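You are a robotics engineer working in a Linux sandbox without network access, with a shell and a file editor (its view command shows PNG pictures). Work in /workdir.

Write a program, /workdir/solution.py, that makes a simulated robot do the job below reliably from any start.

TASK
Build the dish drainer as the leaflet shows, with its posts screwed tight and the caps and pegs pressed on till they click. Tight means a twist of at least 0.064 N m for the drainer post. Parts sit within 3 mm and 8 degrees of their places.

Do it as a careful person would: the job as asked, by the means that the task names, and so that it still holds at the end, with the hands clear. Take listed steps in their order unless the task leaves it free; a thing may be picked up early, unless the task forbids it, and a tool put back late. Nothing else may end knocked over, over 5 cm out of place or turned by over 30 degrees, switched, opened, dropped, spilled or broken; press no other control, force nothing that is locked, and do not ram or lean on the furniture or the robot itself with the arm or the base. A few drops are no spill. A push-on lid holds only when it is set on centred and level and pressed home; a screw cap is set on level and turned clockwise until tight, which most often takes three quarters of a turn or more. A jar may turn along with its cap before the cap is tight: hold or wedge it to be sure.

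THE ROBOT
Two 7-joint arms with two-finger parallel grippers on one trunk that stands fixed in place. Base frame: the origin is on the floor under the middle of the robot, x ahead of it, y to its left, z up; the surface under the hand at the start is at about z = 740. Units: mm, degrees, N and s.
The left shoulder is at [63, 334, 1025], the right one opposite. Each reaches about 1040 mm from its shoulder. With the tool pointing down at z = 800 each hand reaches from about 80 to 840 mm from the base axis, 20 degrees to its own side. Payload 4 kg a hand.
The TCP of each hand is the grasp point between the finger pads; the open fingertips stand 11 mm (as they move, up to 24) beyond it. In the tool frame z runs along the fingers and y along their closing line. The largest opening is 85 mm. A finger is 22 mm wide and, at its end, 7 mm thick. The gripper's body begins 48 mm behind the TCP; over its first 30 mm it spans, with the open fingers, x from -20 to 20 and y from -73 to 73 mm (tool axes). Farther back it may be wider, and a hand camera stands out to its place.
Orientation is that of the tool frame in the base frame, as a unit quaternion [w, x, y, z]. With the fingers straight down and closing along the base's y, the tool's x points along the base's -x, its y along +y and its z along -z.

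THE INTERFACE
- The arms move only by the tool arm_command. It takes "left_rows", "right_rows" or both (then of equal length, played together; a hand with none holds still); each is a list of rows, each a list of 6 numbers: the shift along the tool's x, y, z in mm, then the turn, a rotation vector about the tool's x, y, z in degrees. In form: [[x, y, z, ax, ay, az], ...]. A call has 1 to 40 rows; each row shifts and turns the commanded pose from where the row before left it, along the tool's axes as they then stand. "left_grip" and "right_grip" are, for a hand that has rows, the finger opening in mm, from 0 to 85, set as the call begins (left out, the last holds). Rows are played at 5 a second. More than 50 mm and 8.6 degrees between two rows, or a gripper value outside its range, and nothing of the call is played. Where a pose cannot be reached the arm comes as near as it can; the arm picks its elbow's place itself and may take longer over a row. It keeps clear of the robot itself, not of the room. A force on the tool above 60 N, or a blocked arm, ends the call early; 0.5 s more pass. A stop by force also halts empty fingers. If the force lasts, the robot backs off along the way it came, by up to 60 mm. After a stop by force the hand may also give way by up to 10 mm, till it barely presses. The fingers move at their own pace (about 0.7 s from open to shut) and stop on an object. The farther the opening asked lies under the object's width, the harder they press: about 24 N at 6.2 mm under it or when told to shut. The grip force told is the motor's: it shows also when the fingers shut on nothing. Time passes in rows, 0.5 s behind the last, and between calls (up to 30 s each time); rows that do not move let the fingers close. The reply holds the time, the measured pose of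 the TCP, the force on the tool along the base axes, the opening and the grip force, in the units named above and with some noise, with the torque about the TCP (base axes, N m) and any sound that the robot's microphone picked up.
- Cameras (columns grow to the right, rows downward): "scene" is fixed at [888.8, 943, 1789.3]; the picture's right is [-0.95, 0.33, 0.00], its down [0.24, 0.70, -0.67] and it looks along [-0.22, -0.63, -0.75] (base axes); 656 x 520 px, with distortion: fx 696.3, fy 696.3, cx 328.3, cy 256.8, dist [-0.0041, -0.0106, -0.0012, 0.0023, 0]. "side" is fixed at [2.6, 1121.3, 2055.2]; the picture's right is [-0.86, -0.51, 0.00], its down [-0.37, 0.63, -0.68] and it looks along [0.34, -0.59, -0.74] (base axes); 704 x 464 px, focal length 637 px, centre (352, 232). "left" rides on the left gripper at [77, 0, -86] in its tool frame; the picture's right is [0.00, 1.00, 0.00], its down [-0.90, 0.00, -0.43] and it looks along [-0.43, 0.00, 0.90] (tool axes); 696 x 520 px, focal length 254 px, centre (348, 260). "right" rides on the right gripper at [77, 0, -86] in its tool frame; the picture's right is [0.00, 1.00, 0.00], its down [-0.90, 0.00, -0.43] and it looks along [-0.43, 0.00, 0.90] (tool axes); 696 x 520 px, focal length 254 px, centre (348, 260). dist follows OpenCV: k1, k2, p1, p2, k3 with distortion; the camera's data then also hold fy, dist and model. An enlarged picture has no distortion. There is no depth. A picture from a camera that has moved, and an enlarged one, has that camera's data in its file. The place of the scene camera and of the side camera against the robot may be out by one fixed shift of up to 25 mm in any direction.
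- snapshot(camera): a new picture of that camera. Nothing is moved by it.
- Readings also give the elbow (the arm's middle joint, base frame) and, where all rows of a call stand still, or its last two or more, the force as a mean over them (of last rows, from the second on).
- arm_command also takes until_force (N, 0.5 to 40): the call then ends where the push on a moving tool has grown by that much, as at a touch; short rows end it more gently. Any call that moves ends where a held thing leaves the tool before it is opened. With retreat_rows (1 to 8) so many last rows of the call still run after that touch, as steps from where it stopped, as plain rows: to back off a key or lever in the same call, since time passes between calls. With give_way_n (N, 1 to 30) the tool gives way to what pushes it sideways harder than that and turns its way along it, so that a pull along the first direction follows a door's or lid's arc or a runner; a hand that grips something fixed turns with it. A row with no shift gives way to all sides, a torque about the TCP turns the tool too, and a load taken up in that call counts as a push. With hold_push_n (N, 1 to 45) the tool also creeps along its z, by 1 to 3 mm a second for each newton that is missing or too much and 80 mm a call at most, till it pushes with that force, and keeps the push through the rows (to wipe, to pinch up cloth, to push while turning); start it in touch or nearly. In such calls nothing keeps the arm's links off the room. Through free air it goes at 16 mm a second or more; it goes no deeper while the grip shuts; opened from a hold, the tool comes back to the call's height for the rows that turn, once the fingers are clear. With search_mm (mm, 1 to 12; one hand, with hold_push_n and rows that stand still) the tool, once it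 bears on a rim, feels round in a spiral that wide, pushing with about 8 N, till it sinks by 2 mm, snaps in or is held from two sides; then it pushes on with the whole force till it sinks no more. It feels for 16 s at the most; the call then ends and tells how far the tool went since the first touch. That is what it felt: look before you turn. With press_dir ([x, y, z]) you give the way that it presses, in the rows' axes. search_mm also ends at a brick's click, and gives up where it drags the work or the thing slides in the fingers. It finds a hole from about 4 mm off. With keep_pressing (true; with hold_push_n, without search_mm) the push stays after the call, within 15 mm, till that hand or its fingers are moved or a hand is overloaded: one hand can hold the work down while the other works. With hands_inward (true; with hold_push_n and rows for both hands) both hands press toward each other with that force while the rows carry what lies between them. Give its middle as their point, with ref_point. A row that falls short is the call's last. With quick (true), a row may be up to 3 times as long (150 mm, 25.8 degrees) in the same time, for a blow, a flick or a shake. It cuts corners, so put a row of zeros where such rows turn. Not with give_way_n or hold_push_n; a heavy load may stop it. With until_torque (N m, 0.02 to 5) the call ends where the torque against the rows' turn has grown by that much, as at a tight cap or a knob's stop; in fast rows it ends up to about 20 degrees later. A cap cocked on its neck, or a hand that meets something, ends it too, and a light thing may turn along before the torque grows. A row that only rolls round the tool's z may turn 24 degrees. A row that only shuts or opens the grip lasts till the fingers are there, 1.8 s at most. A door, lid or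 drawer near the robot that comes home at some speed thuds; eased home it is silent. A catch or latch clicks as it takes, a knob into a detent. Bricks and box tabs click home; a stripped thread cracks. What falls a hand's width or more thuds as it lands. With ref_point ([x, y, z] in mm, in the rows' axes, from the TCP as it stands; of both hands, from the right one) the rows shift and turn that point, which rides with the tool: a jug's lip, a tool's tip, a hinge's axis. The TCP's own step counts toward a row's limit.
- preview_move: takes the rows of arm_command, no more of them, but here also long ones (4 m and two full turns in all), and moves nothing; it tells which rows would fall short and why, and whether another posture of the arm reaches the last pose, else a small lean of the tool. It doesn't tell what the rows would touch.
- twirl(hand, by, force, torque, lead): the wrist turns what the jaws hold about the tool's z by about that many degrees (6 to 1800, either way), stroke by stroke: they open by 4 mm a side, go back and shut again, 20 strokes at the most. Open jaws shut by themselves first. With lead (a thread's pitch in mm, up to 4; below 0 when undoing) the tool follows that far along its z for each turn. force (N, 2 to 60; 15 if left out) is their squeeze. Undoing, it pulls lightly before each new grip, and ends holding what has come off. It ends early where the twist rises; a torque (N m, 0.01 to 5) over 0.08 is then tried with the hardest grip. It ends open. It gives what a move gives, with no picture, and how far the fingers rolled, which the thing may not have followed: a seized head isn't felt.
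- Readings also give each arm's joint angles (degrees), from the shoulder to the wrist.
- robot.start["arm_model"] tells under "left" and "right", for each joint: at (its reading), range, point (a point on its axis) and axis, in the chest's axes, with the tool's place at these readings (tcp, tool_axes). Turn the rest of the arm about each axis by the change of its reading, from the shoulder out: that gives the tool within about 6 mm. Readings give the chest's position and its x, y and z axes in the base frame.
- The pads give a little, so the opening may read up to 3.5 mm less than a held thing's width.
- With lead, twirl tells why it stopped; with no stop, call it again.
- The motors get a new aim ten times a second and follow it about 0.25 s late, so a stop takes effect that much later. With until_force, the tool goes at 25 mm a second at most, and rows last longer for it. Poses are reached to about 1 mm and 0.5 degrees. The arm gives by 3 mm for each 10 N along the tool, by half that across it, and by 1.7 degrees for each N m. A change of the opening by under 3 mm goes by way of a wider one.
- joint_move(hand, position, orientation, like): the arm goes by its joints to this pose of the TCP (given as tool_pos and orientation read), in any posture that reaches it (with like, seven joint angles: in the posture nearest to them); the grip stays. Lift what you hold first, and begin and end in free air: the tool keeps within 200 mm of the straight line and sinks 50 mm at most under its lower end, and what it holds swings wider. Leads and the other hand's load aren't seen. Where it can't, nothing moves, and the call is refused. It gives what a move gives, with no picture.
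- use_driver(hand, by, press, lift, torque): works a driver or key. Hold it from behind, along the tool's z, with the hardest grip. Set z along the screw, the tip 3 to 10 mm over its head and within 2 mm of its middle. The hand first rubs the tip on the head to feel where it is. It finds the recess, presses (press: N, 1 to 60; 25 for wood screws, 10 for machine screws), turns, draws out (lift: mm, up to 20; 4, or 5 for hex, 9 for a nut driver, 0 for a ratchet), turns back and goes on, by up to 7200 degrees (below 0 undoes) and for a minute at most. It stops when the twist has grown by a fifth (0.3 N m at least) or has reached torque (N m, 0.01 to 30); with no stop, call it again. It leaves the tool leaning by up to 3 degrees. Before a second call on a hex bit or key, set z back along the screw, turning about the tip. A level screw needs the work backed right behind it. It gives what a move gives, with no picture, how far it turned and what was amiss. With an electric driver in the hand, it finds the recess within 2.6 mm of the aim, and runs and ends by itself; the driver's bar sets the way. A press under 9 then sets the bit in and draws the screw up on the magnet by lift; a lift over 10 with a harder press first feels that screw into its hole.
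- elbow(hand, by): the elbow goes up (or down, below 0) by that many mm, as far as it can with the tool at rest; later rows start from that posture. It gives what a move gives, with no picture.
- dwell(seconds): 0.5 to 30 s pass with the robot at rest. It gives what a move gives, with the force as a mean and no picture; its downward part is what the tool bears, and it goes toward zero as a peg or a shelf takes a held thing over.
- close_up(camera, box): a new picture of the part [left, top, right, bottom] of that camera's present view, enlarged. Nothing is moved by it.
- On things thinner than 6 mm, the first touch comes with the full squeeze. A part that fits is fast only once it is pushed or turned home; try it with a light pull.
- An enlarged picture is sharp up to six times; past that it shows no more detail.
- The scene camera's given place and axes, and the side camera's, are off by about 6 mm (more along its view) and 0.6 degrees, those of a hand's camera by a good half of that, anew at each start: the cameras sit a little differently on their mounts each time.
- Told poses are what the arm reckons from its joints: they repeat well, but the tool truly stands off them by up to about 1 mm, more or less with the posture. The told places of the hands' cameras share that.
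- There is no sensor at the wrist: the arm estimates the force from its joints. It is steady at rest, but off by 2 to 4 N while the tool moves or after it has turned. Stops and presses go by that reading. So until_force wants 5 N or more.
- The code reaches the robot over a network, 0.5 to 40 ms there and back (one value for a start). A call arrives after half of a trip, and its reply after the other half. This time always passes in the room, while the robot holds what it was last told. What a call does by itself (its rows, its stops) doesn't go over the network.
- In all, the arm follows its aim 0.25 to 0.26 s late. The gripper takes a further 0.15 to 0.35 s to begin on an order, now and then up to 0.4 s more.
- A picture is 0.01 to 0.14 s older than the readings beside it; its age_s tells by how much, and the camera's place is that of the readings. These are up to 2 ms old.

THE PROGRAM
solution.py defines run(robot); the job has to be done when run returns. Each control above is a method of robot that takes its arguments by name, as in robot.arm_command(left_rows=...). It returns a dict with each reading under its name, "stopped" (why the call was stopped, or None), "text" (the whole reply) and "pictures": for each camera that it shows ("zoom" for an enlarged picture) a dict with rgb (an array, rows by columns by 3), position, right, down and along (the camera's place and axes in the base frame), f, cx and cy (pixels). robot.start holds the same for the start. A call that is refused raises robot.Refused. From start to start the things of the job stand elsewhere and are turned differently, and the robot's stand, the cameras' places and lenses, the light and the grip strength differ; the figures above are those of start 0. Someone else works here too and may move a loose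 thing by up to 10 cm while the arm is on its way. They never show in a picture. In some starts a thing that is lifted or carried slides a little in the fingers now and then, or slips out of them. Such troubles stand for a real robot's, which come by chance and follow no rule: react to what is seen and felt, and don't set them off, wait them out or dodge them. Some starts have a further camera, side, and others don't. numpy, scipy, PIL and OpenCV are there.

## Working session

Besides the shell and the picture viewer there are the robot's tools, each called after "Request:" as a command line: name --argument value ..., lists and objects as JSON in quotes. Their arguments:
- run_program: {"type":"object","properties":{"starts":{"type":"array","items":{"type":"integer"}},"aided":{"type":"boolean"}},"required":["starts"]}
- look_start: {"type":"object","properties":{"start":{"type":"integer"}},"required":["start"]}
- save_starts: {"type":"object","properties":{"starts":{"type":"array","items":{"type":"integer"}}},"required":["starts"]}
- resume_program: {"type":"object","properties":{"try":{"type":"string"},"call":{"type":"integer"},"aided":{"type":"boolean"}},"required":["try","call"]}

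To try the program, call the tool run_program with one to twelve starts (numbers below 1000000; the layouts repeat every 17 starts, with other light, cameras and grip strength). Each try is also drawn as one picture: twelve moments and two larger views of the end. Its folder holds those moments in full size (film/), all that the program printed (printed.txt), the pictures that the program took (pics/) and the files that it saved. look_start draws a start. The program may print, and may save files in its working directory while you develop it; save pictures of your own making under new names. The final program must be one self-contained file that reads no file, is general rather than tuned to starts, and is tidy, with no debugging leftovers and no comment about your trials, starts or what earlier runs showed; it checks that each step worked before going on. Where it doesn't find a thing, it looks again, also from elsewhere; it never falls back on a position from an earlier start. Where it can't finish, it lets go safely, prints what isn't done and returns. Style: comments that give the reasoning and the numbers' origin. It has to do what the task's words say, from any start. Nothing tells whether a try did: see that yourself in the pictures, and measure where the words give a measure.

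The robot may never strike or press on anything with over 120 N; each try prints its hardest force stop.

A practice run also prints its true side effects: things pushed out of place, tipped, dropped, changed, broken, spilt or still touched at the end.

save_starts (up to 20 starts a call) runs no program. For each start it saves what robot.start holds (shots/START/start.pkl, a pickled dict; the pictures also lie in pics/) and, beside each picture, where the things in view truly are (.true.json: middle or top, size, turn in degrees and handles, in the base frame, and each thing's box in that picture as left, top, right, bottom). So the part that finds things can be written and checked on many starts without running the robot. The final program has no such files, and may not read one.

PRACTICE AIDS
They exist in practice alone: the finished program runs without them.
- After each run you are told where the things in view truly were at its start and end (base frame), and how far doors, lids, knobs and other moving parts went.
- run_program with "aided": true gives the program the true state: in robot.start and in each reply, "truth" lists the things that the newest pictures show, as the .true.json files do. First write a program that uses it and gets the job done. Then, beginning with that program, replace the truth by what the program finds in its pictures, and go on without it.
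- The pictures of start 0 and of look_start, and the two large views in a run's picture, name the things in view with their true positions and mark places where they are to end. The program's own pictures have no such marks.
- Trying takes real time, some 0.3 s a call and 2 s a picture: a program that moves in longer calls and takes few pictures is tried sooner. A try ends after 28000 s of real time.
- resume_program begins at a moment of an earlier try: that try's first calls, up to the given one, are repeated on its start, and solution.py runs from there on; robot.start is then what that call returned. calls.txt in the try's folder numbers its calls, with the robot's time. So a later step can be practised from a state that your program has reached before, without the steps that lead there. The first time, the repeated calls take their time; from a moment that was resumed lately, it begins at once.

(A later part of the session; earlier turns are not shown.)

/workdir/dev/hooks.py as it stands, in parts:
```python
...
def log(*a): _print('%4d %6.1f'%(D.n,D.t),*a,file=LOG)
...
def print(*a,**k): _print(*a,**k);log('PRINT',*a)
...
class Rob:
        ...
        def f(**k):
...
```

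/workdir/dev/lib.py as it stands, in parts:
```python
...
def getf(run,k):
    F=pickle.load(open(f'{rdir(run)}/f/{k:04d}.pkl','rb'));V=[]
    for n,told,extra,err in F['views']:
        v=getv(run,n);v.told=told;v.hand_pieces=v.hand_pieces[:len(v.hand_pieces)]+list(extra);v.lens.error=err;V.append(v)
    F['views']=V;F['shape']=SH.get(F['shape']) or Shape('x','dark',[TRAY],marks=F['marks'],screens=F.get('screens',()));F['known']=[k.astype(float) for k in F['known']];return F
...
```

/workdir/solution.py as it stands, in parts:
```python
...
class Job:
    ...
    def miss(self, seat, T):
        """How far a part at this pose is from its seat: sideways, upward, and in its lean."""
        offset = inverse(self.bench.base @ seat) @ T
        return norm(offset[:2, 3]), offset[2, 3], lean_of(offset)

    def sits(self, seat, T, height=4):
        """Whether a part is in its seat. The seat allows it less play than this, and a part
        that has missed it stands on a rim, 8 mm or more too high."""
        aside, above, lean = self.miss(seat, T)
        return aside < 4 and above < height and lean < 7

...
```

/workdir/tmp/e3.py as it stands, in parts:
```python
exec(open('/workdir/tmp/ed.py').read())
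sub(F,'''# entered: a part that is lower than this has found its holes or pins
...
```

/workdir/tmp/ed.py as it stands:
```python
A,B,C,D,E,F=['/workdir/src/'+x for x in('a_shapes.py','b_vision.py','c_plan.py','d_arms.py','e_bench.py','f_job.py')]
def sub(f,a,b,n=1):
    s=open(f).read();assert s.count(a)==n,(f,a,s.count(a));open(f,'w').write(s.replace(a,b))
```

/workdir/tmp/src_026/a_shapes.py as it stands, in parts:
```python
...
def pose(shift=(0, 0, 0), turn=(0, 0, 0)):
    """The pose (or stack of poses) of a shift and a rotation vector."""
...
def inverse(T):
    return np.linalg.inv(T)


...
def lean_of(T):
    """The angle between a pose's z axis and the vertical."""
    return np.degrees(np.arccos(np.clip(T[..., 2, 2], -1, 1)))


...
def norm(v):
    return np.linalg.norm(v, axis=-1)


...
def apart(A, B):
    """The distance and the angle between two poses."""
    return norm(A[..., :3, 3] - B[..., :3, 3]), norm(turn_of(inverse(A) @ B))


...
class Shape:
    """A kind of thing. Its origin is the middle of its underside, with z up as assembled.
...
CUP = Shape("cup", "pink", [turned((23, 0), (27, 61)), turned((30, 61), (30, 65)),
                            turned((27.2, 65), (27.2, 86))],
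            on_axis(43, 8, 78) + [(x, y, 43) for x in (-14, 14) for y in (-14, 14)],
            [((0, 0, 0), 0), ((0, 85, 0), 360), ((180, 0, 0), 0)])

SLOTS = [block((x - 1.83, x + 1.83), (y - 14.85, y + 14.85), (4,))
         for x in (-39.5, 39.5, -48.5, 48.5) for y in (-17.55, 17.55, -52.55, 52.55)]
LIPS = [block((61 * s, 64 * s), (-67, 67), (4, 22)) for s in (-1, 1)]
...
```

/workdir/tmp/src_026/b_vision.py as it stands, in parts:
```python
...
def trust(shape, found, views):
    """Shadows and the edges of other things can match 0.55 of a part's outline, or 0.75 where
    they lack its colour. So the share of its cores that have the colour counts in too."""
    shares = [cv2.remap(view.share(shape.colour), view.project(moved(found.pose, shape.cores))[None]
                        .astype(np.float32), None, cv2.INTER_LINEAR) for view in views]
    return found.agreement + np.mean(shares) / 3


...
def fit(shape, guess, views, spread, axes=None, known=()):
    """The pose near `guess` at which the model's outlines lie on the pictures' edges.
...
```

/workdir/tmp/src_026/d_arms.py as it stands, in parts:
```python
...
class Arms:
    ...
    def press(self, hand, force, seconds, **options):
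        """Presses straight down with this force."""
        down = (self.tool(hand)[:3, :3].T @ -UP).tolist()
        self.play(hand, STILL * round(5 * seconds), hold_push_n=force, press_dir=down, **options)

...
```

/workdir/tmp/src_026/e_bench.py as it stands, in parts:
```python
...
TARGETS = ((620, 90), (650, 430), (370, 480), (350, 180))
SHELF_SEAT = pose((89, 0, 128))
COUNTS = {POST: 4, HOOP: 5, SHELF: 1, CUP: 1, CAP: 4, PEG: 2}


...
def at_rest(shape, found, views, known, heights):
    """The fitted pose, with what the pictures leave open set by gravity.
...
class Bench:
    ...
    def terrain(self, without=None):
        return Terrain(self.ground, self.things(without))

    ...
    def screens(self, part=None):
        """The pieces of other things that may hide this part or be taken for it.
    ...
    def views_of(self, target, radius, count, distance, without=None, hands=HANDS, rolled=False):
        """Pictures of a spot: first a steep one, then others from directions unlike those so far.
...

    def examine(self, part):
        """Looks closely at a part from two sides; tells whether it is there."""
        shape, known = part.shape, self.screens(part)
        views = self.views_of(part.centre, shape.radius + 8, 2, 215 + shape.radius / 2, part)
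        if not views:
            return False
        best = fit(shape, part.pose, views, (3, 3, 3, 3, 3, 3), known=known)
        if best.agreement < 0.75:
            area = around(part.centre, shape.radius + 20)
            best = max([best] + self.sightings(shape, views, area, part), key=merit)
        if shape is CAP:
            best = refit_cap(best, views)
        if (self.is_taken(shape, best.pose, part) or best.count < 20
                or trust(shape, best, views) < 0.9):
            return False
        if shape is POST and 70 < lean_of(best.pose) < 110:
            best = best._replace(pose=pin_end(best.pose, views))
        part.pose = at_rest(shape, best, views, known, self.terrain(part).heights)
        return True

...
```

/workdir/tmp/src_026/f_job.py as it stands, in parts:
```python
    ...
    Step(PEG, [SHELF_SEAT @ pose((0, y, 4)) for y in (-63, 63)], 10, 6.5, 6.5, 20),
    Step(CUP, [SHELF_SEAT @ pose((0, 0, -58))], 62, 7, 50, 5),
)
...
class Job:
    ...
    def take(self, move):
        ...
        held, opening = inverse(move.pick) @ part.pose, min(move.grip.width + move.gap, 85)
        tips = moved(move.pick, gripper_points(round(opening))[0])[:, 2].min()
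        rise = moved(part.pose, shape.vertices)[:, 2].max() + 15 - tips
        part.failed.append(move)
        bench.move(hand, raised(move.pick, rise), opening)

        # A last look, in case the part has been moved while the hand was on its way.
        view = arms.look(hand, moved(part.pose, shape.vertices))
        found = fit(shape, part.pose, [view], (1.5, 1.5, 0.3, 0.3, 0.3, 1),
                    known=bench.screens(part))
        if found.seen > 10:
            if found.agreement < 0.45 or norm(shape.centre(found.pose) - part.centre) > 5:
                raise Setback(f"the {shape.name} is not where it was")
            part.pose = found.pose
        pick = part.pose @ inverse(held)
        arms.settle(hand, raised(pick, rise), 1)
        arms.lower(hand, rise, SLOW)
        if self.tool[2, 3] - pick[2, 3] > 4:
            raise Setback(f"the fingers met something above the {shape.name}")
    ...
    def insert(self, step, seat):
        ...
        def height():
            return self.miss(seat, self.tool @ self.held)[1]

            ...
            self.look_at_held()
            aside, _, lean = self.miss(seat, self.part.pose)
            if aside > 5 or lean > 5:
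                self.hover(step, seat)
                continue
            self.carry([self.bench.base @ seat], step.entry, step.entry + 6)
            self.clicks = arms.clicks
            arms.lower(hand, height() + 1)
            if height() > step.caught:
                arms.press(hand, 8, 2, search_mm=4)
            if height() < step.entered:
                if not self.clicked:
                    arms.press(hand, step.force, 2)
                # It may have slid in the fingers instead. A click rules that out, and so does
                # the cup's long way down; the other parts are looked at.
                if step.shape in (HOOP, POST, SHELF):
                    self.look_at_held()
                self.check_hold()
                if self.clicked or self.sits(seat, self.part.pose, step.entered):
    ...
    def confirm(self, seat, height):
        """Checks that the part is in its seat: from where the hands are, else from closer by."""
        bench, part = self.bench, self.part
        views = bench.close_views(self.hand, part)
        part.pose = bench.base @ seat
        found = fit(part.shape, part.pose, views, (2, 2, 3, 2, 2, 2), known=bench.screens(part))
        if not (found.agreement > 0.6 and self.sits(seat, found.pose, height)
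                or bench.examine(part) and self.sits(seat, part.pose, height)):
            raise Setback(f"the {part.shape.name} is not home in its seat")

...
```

```bash
cd /workdir && cat > tmp/e4.py <<'EOF'
exec(open('/workdir/tmp/ed.py').read())
sub(A,'''            [((0, 0, 0), 0), ((0, 85, 0), 360), ((180, 0, 0), 0)])
''','''            [((0, 0, 0), 0), ((0, 85, 0), 360), ((180, 0, 0), 0)])
# When it hangs in the shelf, nothing shows of it under its collar.
HANGING_CUP = Shape("cup", "pink", CUP.solids, marks=CUP.marks[1:])
''')
sub(E,'''SHELF_SEAT = pose((89, 0, 128))
''','''SHELF_SEAT = pose((89, 0, 128))
CUP_SEAT = SHELF_SEAT @ pose((0, 0, -58))
''')
sub(F,"[SHELF_SEAT @ pose((0, 0, -58))]","[CUP_SEAT]")
sub(E,'''    def examine(self, part):
''','''    def refit(self, part, views, spread):
        hanging = part.shape is CUP and apart(part.pose, self.base @ CUP_SEAT)[0] < 25
        shape = HANGING_CUP if hanging else part.shape
        return fit(shape, part.pose, views, spread, known=self.screens(part))

    def examine(self, part):
''')
sub(E,"best = fit(shape, part.pose, views, (3, 3, 3, 3, 3, 3), known=known)","best = self.refit(part, views, (3, 3, 3, 3, 3, 3))")
sub(E,'''        shape, known = part.shape, self.screens(part)
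        views = self.views_of(part.centre''','''        shape = part.shape
        views = self.views_of(part.centre''')
sub(E,"at_rest(shape, best, views, known, self.terrain(part).heights)","at_rest(shape, best, views, self.screens(part), self.terrain(part).heights)")
sub(F,"found = fit(part.shape, part.pose, views, (2, 2, 3, 2, 2, 2), known=bench.screens(part))","found = bench.refit(part, views, (2, 2, 3, 2, 2, 2))")
sub(F,'''        found = fit(shape, part.pose, [view], (1.5, 1.5, 0.3, 0.3, 0.3, 1),
                    known=bench.screens(part))
''','''        found = bench.refit(part, [view], (1.5, 1.5, 0.3, 0.3, 0.3, 1))
''')
sub(F,'''            if height() > step.caught:
                arms.press(hand, 8, 2, search_mm=4)
''','''            # Feeling round may drag the drainer along, so a plain push is tried first.
            for options in {}, {"search_mm": 4}:
                if height() > step.caught:
                    arms.press(hand, 8, 2, **options)
''')
EOF
python3 tmp/e4.py; awk 'length>100{print FILENAME": "FNR}' src/*.py
cat > dev/t91.py <<'EOF'
exec(open('/workdir/dev/lib.py').read());import re
for r in sorted(glob.glob('/workdir/runs/02[56]*')):
    run=os.path.basename(r);L=open(r+'/log.txt').read()
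    for m in re.finditer(r'fit#(\d+) (confirm|examine) cup.*c \[.* (8[45]\d\.?\d?) *\]',L):
        F=getf(run,int(m[1]));f=fit(HANGING_CUP,F['guess'],F['views'],F['spread'],F['axes'],F['known'])
        off=inverse(F['guess'])@f.pose;o0=inverse(F['guess'])@F['pose']
        print(run,m[1],m[2],'a%.2f n%d trust %.2f'%(f.agreement,f.count,trust(CUP,f,F['views'])),'aside %.1f up %.1f lean %.1f'%(norm(off[:2,3]),off[2,3],lean_of(off)),'| old %.1f %.1f %.1f'%(norm(o0[:2,3]),o0[2,3],lean_of(o0)))
EOF
python3 dev/t91.py; sed -n 260,520p src/b_vision.py
```

```text
025_start1003 186 confirm a0.87 n149 trust 1.17 aside 2.0 up -0.3 lean 0.9 | old 1.3 -0.5 1.8
025_start1015 196 confirm a0.86 n150 trust 1.15 aside 0.8 up 0.3 lean 0.7 | old 0.8 0.3 1.0
025_start1016 224 confirm a0.82 n147 trust 1.13 aside 0.3 up -0.4 lean 0.6 | old 1.9 -0.8 1.0
025_start1017 221 confirm a0.85 n141 trust 1.13 aside 0.5 up 0.4 lean 1.0 | old 1.1 -0.0 1.1
025_start1031 206 confirm a0.88 n150 trust 1.16 aside 0.5 up 0.1 lean 0.5 | old 1.6 0.1 1.3
025_start1037 209 confirm a0.73 n118 trust 1.04 aside 9.5 up 4.6 lean 9.6 | old 9.4 6.7 9.7
025_start1037 212 examine a0.76 n139 trust 1.07 aside 0.8 up -0.4 lean 0.4 | old 0.5 -0.3 0.0
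025_start1037 219 confirm a0.84 n142 trust 1.11 aside 4.0 up -0.1 lean 1.9 | old 4.3 -0.1 2.0
025_start1037 220 examine a0.87 n201 trust 1.20 aside 2.3 up -0.1 lean 1.1 | old 3.3 -1.0 1.4
025_start1042 188 confirm a0.87 n154 trust 1.16 aside 1.9 up -0.3 lean 1.3 | old 1.4 -0.8 1.2
025_start52 208 confirm a0.81 n139 trust 1.09 aside 0.4 up 0.1 lean 0.0 | old 2.0 -0.2 1.2
025_start55 294 confirm a0.86 n157 trust 1.09 aside 2.2 up -0.0 lean 0.8 | old 2.2 -0.6 2.7
025_start58 205 confirm a0.84 n139 trust 1.15 aside 1.2 up -0.3 lean 0.9 | old 2.2 -0.7 1.6
026_start68 235 confirm a0.68 n112 trust 0.95 aside 5.1 up -0.6 lean 4.0 | old 0.7 0.1 0.3
026_start68 236 examine a0.74 n154 trust 1.01 aside 5.8 up -1.4 lean 5.0 | old 3.7 -4.0 2.6
026_start68 237 examine a0.71 n147 trust 0.99 aside 5.5 up -1.2 lean 4.6 | old 1.2 -3.6 1.1
026_start68 238 examine a0.94 n211 trust 1.27 aside 1.2 up 2.9 lean 0.8 | old 3.3 2.1 2.7
026_start68 242 confirm a0.87 n110 trust 1.21 aside 2.3 up -1.3 lean 1.5 | old 8.1 1.4 7.0
026_start68 243 examine a0.84 n173 trust 1.15 aside 2.2 up 0.1 lean 1.7 | old 2.7 -3.0 2.0
026_start69 226 confirm a0.83 n142 trust 1.11 aside 1.9 up 0.0 lean 1.1 | old 2.3 -0.5 1.6
026_start70 209 confirm a0.88 n157 trust 1.14 aside 1.2 up 0.4 lean 0.8 | old 1.4 -0.1 1.1
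026_start71 258 confirm a0.81 n136 trust 1.07 aside 1.1 up 0.3 lean 1.3 | old 3.3 -0.9 1.8
026_start71 259 examine a0.88 n214 trust 1.13 aside 1.5 up 0.4 lean 1.0 | old 2.0 -1.1 0.9
026_start72 277 confirm a0.86 n153 trust 1.11 aside 1.5 up -0.2 lean 1.0 | old 1.2 -0.7 1.0
026_start72 278 examine a0.94 n205 trust 1.24 aside 2.4 up -0.0 lean 1.9 | old 1.4 -1.1 0.4
026_start74 218 confirm a0.80 n138 trust 1.09 aside 0.5 up -0.1 lean 0.6 | old 1.2 -0.1 0.7
026_start74 219 examine a0.96 n268 trust 1.26 aside 2.8 up -0.4 lean 2.0 | old 2.5 -0.8 1.7
026_start76 212 confirm a0.89 n147 trust 1.20 aside 2.3 up -0.3 lean 1.3 | old 1.8 -0.5 1.6
026_start77 228 confirm a0.80 n142 trust 1.10 aside 1.3 up 0.0 lean 0.2 | old 2.0 -0.1 0.9
026_start78 228 confirm a0.86 n148 trust 1.14 aside 1.7 up -0.1 lean 0.8 | old 1.4 -0.3 0.8
026_start81 218 confirm a0.87 n153 trust 1.15 aside 1.6 up 0.3 lean 0.4 | old 1.1 0.0 0.8
026_start83 280 confirm a0.80 n131 trust 1.07 aside 1.1 up 0.1 lean 1.1 | old 2.4 -0.2 1.3
026_start84 233 confirm a0.86 n151 trust 1.14 aside 0.8 up 0.7 lean 1.0 | old 1.1 0.0 1.3
        for view, line in outlines(change):
            line = Outline(*(column[::1 + len(line.points) // 70] for column in line))
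            uv = view.project(moved(poses, line.points)).swapaxes(0, 1)
            across = max(1.5, band * view.scale(frame[:3, 3])) * line.normals[:, None]
            strength = edge_strength(view, line, uv - across, uv + across)[1]
            score, count = score + np.clip(strength, -1, 3).sum(0), count + len(uv)
        change = trials[np.argmax(score / count - 0.01 * ((trials / spread) ** 2).sum(1))]

    # Then Gauss-Newton on the edges. A seventh unknown lets the outline swell or shrink.
    state, prior = np.r_[change, 0], np.r_[spread, 0.2] ** -2.0
    nudges = np.r_[np.zeros((1, 6)), np.eye(6) * 0.01]
    for reach in (3, 2, 1.2, 1.2):
        matched = [(view, line, *find_edges(view, line, at(state[:6]), reach))
                   for view, line in outlines(state[:6])]
        for _ in range(3):
            normal, pull, near = np.diag(prior), -prior * state, []
            for view, line, edges, found in matched:
                world = moved(at(state[:6] + nudges), line.points)
                scale = view.scale(world[0])
                miss = ((view.project(world) - edges) * line.normals).sum(2) / scale
                slope = np.c_[(miss[1:] - miss[0]).T / 0.01, np.ones(len(edges))]
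                miss, noise = miss[0] + state[6], np.hypot(0.2, 0.4 / scale)
                # A view's points share its errors, so together they weigh as 30 at most.
                weight = found * min(1, 30 / (found.sum() + 1)) / noise ** 2
                weight = weight / (1 + (miss / (noise * reach)) ** 2)
                normal, pull = normal + slope.T * weight @ slope, pull - slope.T @ (weight * miss)
                near.extend(found / (1 + (miss / (0.5 + 0.9 / scale)) ** 4))
            state = state + np.linalg.solve(normal, pull)
    return Fit(at(state[:6]), sum(near) / max(len(near), 1), len(near), sum(near))


def candidates(shape, evidence, rests, supports, area, most):
    """The likeliest poses, by how many of the shape's cores have its colour."""
    found = []
    for (rest, period), support in itertools.product(rests, supports):
        cores = moved(raised(rest, support), np.r_[shape.cores, shape.gaps])
        anchor = cores[0] * (1, 1, 0)
        first = evidence.at(cores[0, 2]) * area
        rows, columns = np.nonzero(first > 0.45)
        keep = np.argsort(-first[rows, columns], kind="stable")[:6000]
        spots = CORNER + CELL * np.c_[rows[keep], columns[keep]]
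        # Yaw steps that move the farthest core by 3 mm.
        steps = int(np.radians(period) * norm((cores - anchor)[:, :2]).max() / 3) + 1
        yaws = np.arange(steps) * period / steps
        offsets = moved(spin(yaws), cores - anchor)
        score = sum(evidence.at(core[2])[cell_of(spots[:, None] + offsets[:, k, :2])]
                    * (1 if k < len(shape.cores) else -1)
                    for k, core in enumerate(cores)) / len(shape.cores)
        taken = []
        for k in np.argsort(-score.max(1)):
            if score[k].max() < 0.35 or len(taken) == most:
                break
            if all(norm(spots[k] - spot) > 12 for spot in taken):
                taken.append(spots[k])
                place = pose((*spots[k], support)) @ spin(yaws[score[k].argmax()])
                found.append((score[k].max(), place @ pose(-anchor) @ rest))
    return [T for _, T in sorted(found, key=lambda entry: -entry[0])]


def is_borne(shape, T, heights):
    """Whether a part at this pose touches the ground, as far as a guess and a map can tell."""
    points = moved(T, np.r_[shape.vertices, shape.cores])
    return (points[:, 2] - heights[cell_of(points)]).min() < 12


def tumbled(shape, evidence, area, heights):
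    """The likeliest poses at any tilt that touch the ground, whose heights are given.

    The line through the shape's first cores is sought first, and then the turn about it."""
    levels = np.arange(TABLE + 2, TABLE + 200, 4)
    space = np.array([evidence.at(level) * area for level in levels]).ravel()
    strides = np.array([GRID[1], 1, GRID[0] * GRID[1]])

    def mean_at(spots, offsets):
        steps = np.rint(offsets / (CELL, CELL, 4)).astype(int) @ strides
        return sum(space.take(spots[:, None] + steps[..., k], mode="clip")
                   for k in range(steps.shape[-1])) / steps.shape[-1]

    # A frame at the first core, with z along the line. Steps of 6 degrees miss by 3 mm at most.
    along = (shape.cores[1] - shape.cores[0]) / norm(shape.cores[1] - shape.cores[0])
    frame = inverse(pose(shape.cores[0], 90 * np.cross(UP, along)))
    cores, turns = moved(frame, shape.cores), spin(np.arange(0, 360, 3.0))
    aims = combined(turns[::2], pose(turn=[(0, tilt, 0) for tilt in range(0, 181, 6)]))
    spots = np.flatnonzero(space > 0.5)
    spots = spots[np.argsort(-space[spots], kind="stable")[:6000]]
    scores = mean_at(spots, moved(aims, cores[norm(cores[:, :2]) < 0.1]))
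    keep = np.argsort(-scores.max(1))[:1500]
    spots, poses = spots[keep], aims[scores[keep].argmax(1), None] @ turns
    scores = mean_at(spots, moved(poses, cores))
    layers, rows, columns = np.unravel_index(spots, (len(levels), *GRID))
    poses = (pose(np.c_[CORNER + CELL * np.c_[rows, columns], levels[layers]])
             @ poses[np.arange(len(spots)), scores.argmax(1)] @ frame)
    found = []
    for T in poses[np.argsort(-scores.max(1))]:
        if is_borne(shape, T, heights) and all(
                norm(shape.centre(T) - shape.centre(old)) > 12 for old in found):
            found.append(T)
    return found


def slot_poses(view):
    """The shelf's pose at any tilt, from the middles of its slots; a list of one or none.

    Two slots in line on each side fix the plate's plane. The right choice of them, and of the
    slots that they stand for, puts all the other slots on dark bars as well."""
    dark = np.uint8(view.share("dark") > 0.5)
    rims = cv2.findContours(dark, cv2.RETR_LIST, cv2.CHAIN_APPROX_NONE)[0]
    boxes = [cv2.boxPoints(cv2.minAreaRect(rim)) for rim in rims if len(rim) > 30]
    bars = [(box.mean(0), *sorted(np.diff(box[:3], axis=0), key=norm)) for box in boxes]
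    bars = [(middle, along) for middle, across, along in bars if norm(along) > 4 * norm(across)]
    # Slots in line are 1.18 of their length apart.
    links = [np.array([a, b]) for (a, along), (b, _) in itertools.permutations(bars, 2)
             if min(norm(b - a - np.outer((1.18, -1.18), along))) < 0.15 * norm(along)]
    slots = np.array([slot.mean(0) for slot in SLOTS], np.float32)
    pairs = [slots[[a, b], :2] for a, b in np.argwhere(np.abs(cdist(slots, slots) - 35.05) < 0.2)
             if slots[a, 1] < slots[b, 1]]
    middles, best = np.array([middle for middle, _ in bars]), (7, None)
    for one, two in itertools.permutations(links, 2):
        step, across = one[1] - one[0], two[0] - one[0]
        # Seen from above, the plate's x points to the right of its y.
        if (angle_between(step, two[1] - two[0]) < 20
                and np.linalg.det([step, across]) > step @ step):
            for left, right in itertools.product(pairs, pairs):
                if left[0, 0] < 0 < right[0, 0]:
                    mapping = cv2.getPerspectiveTransform(np.r_[left, right], np.r_[one, two])
                    uv = cv2.perspectiveTransform(slots[None, :, :2], mapping)[0]
                    score = (cdist(uv, middles).min(1) < 0.08 * norm(step)).sum()
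                    best = max(best, (score, uv), key=lambda entry: entry[0])
    if best[1] is None:
        return []
    rays = (best[1] - view.centre) / view.focal
    _, turn, shift = cv2.solvePnP(slots, rays, np.eye(3), None)
    T = view.eye @ pose(shift[:, 0], np.degrees(turn[:, 0]))
    # The small drawings on the leaflet look like a shelf far behind and below it.
    return [T] if T[2, 3] > TABLE - 15 else []


def find(shape, views, table, area, known, wanted, heights=None):
    """Up to `wanted` things of this shape in the area, the surest first. They are taken to stand
    on the table or on a board, or, with a map of heights, to have fallen anywhere on that."""
    rests, supports, spread = shape.rests[:1], LEVELS[:2], (2, 2, 1.5, 1.5, 1.5, 3)
    groups, tried, fallen = [views], 3 * wanted + 6, heights is not None
    # The walls, the floor and the robot's stand have dark lines that would pass for a part.
    backdrop = 1 - widened(1 - table, 14)
    if fallen:
        rests, supports, spread, tried = shape.rests, LEVELS, (3, 3, 3, 5, 5, 4), 10
    if shape is SHELF:
        # It may lie aslant on other things; then the views disagree, and each proposes alone.
        groups, tried = [[view] for view in views], 2 * len(supports)
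        supports, spread = supports + 6, (2, 2, 5, 5, 5, 3)
    fits = []
    for group in groups:
        evidence = Evidence(group, shape.colour, known, backdrop)
        guesses = [T for T in candidates(shape, evidence, rests, supports, area, wanted + 5)
                   if not fallen or is_borne(shape, T, heights)][:tried]
        if fallen and shape is SHELF:
            guesses = slot_poses(group[0]) or guesses
        elif fallen:
            guesses += tumbled(shape, evidence, area, heights)[:14]
        for guess in guesses:
            found = fit(shape, guess, group, spread, known=known)
            if len(group) < len(views) and found.agreement > 0.4:
                found = fit(shape, found.pose, views, spread, known=known)
            fits.append(found)
    result = []
    for new in sorted(fits, key=merit, reverse=True):
        if new.agreement > 0.4 and new.count > 12 and all(
                norm(shape.centre(new.pose) - shape.centre(old.pose)) > 15 for old in result):
            result.append(new)
    return result[:wanted]


def refit_cap(found, views):
    """A cap's outline is much the same whichever way it stands or lies, so every way is tried.

    Whether it is upside down is told by its bore, which has under half the rim's brightness."""
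    def worth(each):
        if lean_of(each.pose) < 135:
            return each.agreement
        rings = moved(each.pose, turned((2, 0), (7.5, 0))).reshape(2, -1, 3)
        bore, rim = -sum(view.sample(view.project(rings))[..., 0].mean(1) for view in views)
        return each.agreement + (0.3 if bore < 0.65 * rim else -1)

    fits, middle = [found], pose(CAP.centre(found.pose))
    for rest, period in CAP.rests:
        for yaw in range(0, max(period, 1), 30):
            guess = middle @ spin(yaw) @ pose(-CAP.centre(rest)) @ rest
            fits.append(fit(CAP, guess, views, (1.5, 1.5, 1.5, 3, 3, 10)))
    return max(fits, key=worth)


def pin_end(T, views):
    """The pose of a lying post, end for end if the bright pin shows clearly better there."""
    def contrast(view, end):
        uv = view.project(moved(end, on_axis(114, 118, 122)))
        aside = np.multiply.outer((0, -1, 1), (uv[2] - uv[0])[::-1] * (1, -1))
        pin, left, right = view.sample(uv + aside[:, None]).mean(1) * (0.01, 1, 0)
        return min(norm(pin - left), norm(pin - right))

    def shows_both(view):
        uv = view.project(moved(T, on_axis(-12, 122)))
        return ((uv > 0) & (uv < view.size)).all()

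    flipped = T @ pose((0, 0, 110), (0, 180, 0))
    here, there = (sum(contrast(view, end) for view in views if shows_both(view))
                   for end in (T, flipped))
    return flipped if there > 1.2 * here else T


class Lens:
    """What is learnt about one hand camera: how it sits on its mount, and its colour cast."""

    def __init__(self):
        self.error, self.white = np.eye(4), np.ones(3, np.float32)


def calibrate(sightings):
    """Fits the cameras' mounting errors and the base's pose to the rails' holes.

    `sightings` pairs each view with the base's pose as that view alone shows it.
    """
    lenses = list(dict.fromkeys(view.lens for view, _ in sightings))
    edges = []
    for view, T in sightings:
        line = outline(HOLES_ALONE, T, view)
        uv, found = find_edges(view, line, T, 1.2)
        edges.append((view, line.points[found], line.normals[found], uv[found]))
    start = levelled(sightings[0][1])
    # The unknowns, each in units of its described error: the base (the table's height is known),
    # the holes' seeming size, each camera's mount, and the arm's own error at each view.
    sizes = np.r_[50, 50, 1, 10, 0.5, np.tile([4, 4, 4, 0.4, 0.4, 0.4], len(lenses)),
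                  np.tile([0.5, 0.5, 0.5, 0.1, 0.1, 0.1], len(edges))]

    def unpack(x):
        x = x * sizes
        errors = pose(*x[5:].reshape(-1, 2, 3).swapaxes(0, 1))
        base = pose((*start[:2, 3] + x[:2], TABLE + x[2])) @ spin(yaw_of(start) + x[3])
        return base, x[4], errors

    def misses(x):
        base, swell, errors = unpack(x)
        result = [x]
        for (view, points, normals, uv), slack in zip(edges, errors[len(lenses):]):
            world = moved(base, points)
            seen = view.project(world, view.told @ slack @ errors[lenses.index(view.lens)])
            result.append((((seen - uv) * normals).sum(1) + swell) / 0.6)
        return np.concatenate(result)

    base, _, errors = unpack(least_squares(misses, np.zeros(len(sizes)), method="lm").x)
    for lens, error in zip(lenses, errors):
        lens.error = error
    # The tray is a neutral grey.
    for view, T in sightings:
        uv = view.project(moved(T, block(range(-130, -20, 10), (-15, 0, 15), (10,))))
        columns, rows = np.clip(uv, 0, view.size - 1).astype(int).T
        grey = np.median(view.rgb[rows, columns], 0)
        view.lens.white = np.clip(grey / grey.mean(), 0.85, 1.15).astype(np.float32)
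    return base
```

```bash
cd /workdir && cat > tmp/e5.py <<'EOF'
exec(open('/workdir/tmp/ed.py').read())
sub(F,'''        that has missed it stands on a rim, 8 mm or more too high."""
        aside, above, lean = self.miss(seat, T)
''','''        that has missed it stands on a rim, 8 mm or more too high. The cup bears on its collar."""
        bearing = pose((0, 0, 61 if self.part.shape is CUP else 0))
        aside, above, lean = self.miss(seat @ bearing, T @ bearing)
''')
EOF
python3 tmp/e5.py; awk 'length>100{print FILENAME": "FNR}' src/*.py; ./build.sh '{}'; python3 dev/mock.py ok /workdir/tmp/wall_017_start2.gz | tail -3; ./build.sh; python3 -m pyflakes solution.py 2>&1 | head; python3 -c "import ast;ast.parse(open('solution.py').read())"; grep -n -i -E "open\(|pickle|import os|start[0-9 ]|trial|debug" solution.py; tail -5 solution.py; cat build.sh; rm -rf tmp/src_027; cp -r src tmp/src_027; cp solution.py tmp/solution_027.py
```

```text
The dish drainer is built.
end t 780 real 18 calls 752
python3.13: No module named pyflakes
502:        trials = change + draw * spread * share
503:        poses, score, count = at(trials), 0, 1
510:        change = trials[np.argmax(score / count - 0.01 * ((trials / spread) ** 2).sum(1))]
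731:    start = levelled(sightings[0][1])
850:    """Poses from start to goal, turning the way round that keeps joint 7 in its range.
944:        trials = best + spread * draw
945:        shifts = waves @ trials
949:        strained = np.isinf(strain(hand, tools, 3)).reshape(len(trials), -1)
950:        best = trials[np.argmin((lengths * risks).sum(1) + 100 * strained.sum(1))]
1856:        start = pose((*self.base[:2, 3], TABLE)) @ spin(yaw_of(self.base)) @ seat


def run(robot):
    left = Job(robot).build()
    print("Not done: " + ", ".join(left) + "." if left else "The dish drainer is built.")
#!/bin/bash
# ./build.sh            final program
# ./build.sh '{"stop":3}'   dev build with that config (stop, resume, drop{name:[k]}, height, aside, goon, omit)
cd /workdir; cat src/[a-f]_*.py > solution.py
if [ -n "$1" ]; then printf '\n\nCFG = %s\n' "$1" >> solution.py; cat dev/hooks.py >> solution.py; fi
python3 -m py_compile solution.py && rm -rf __pycache__
```

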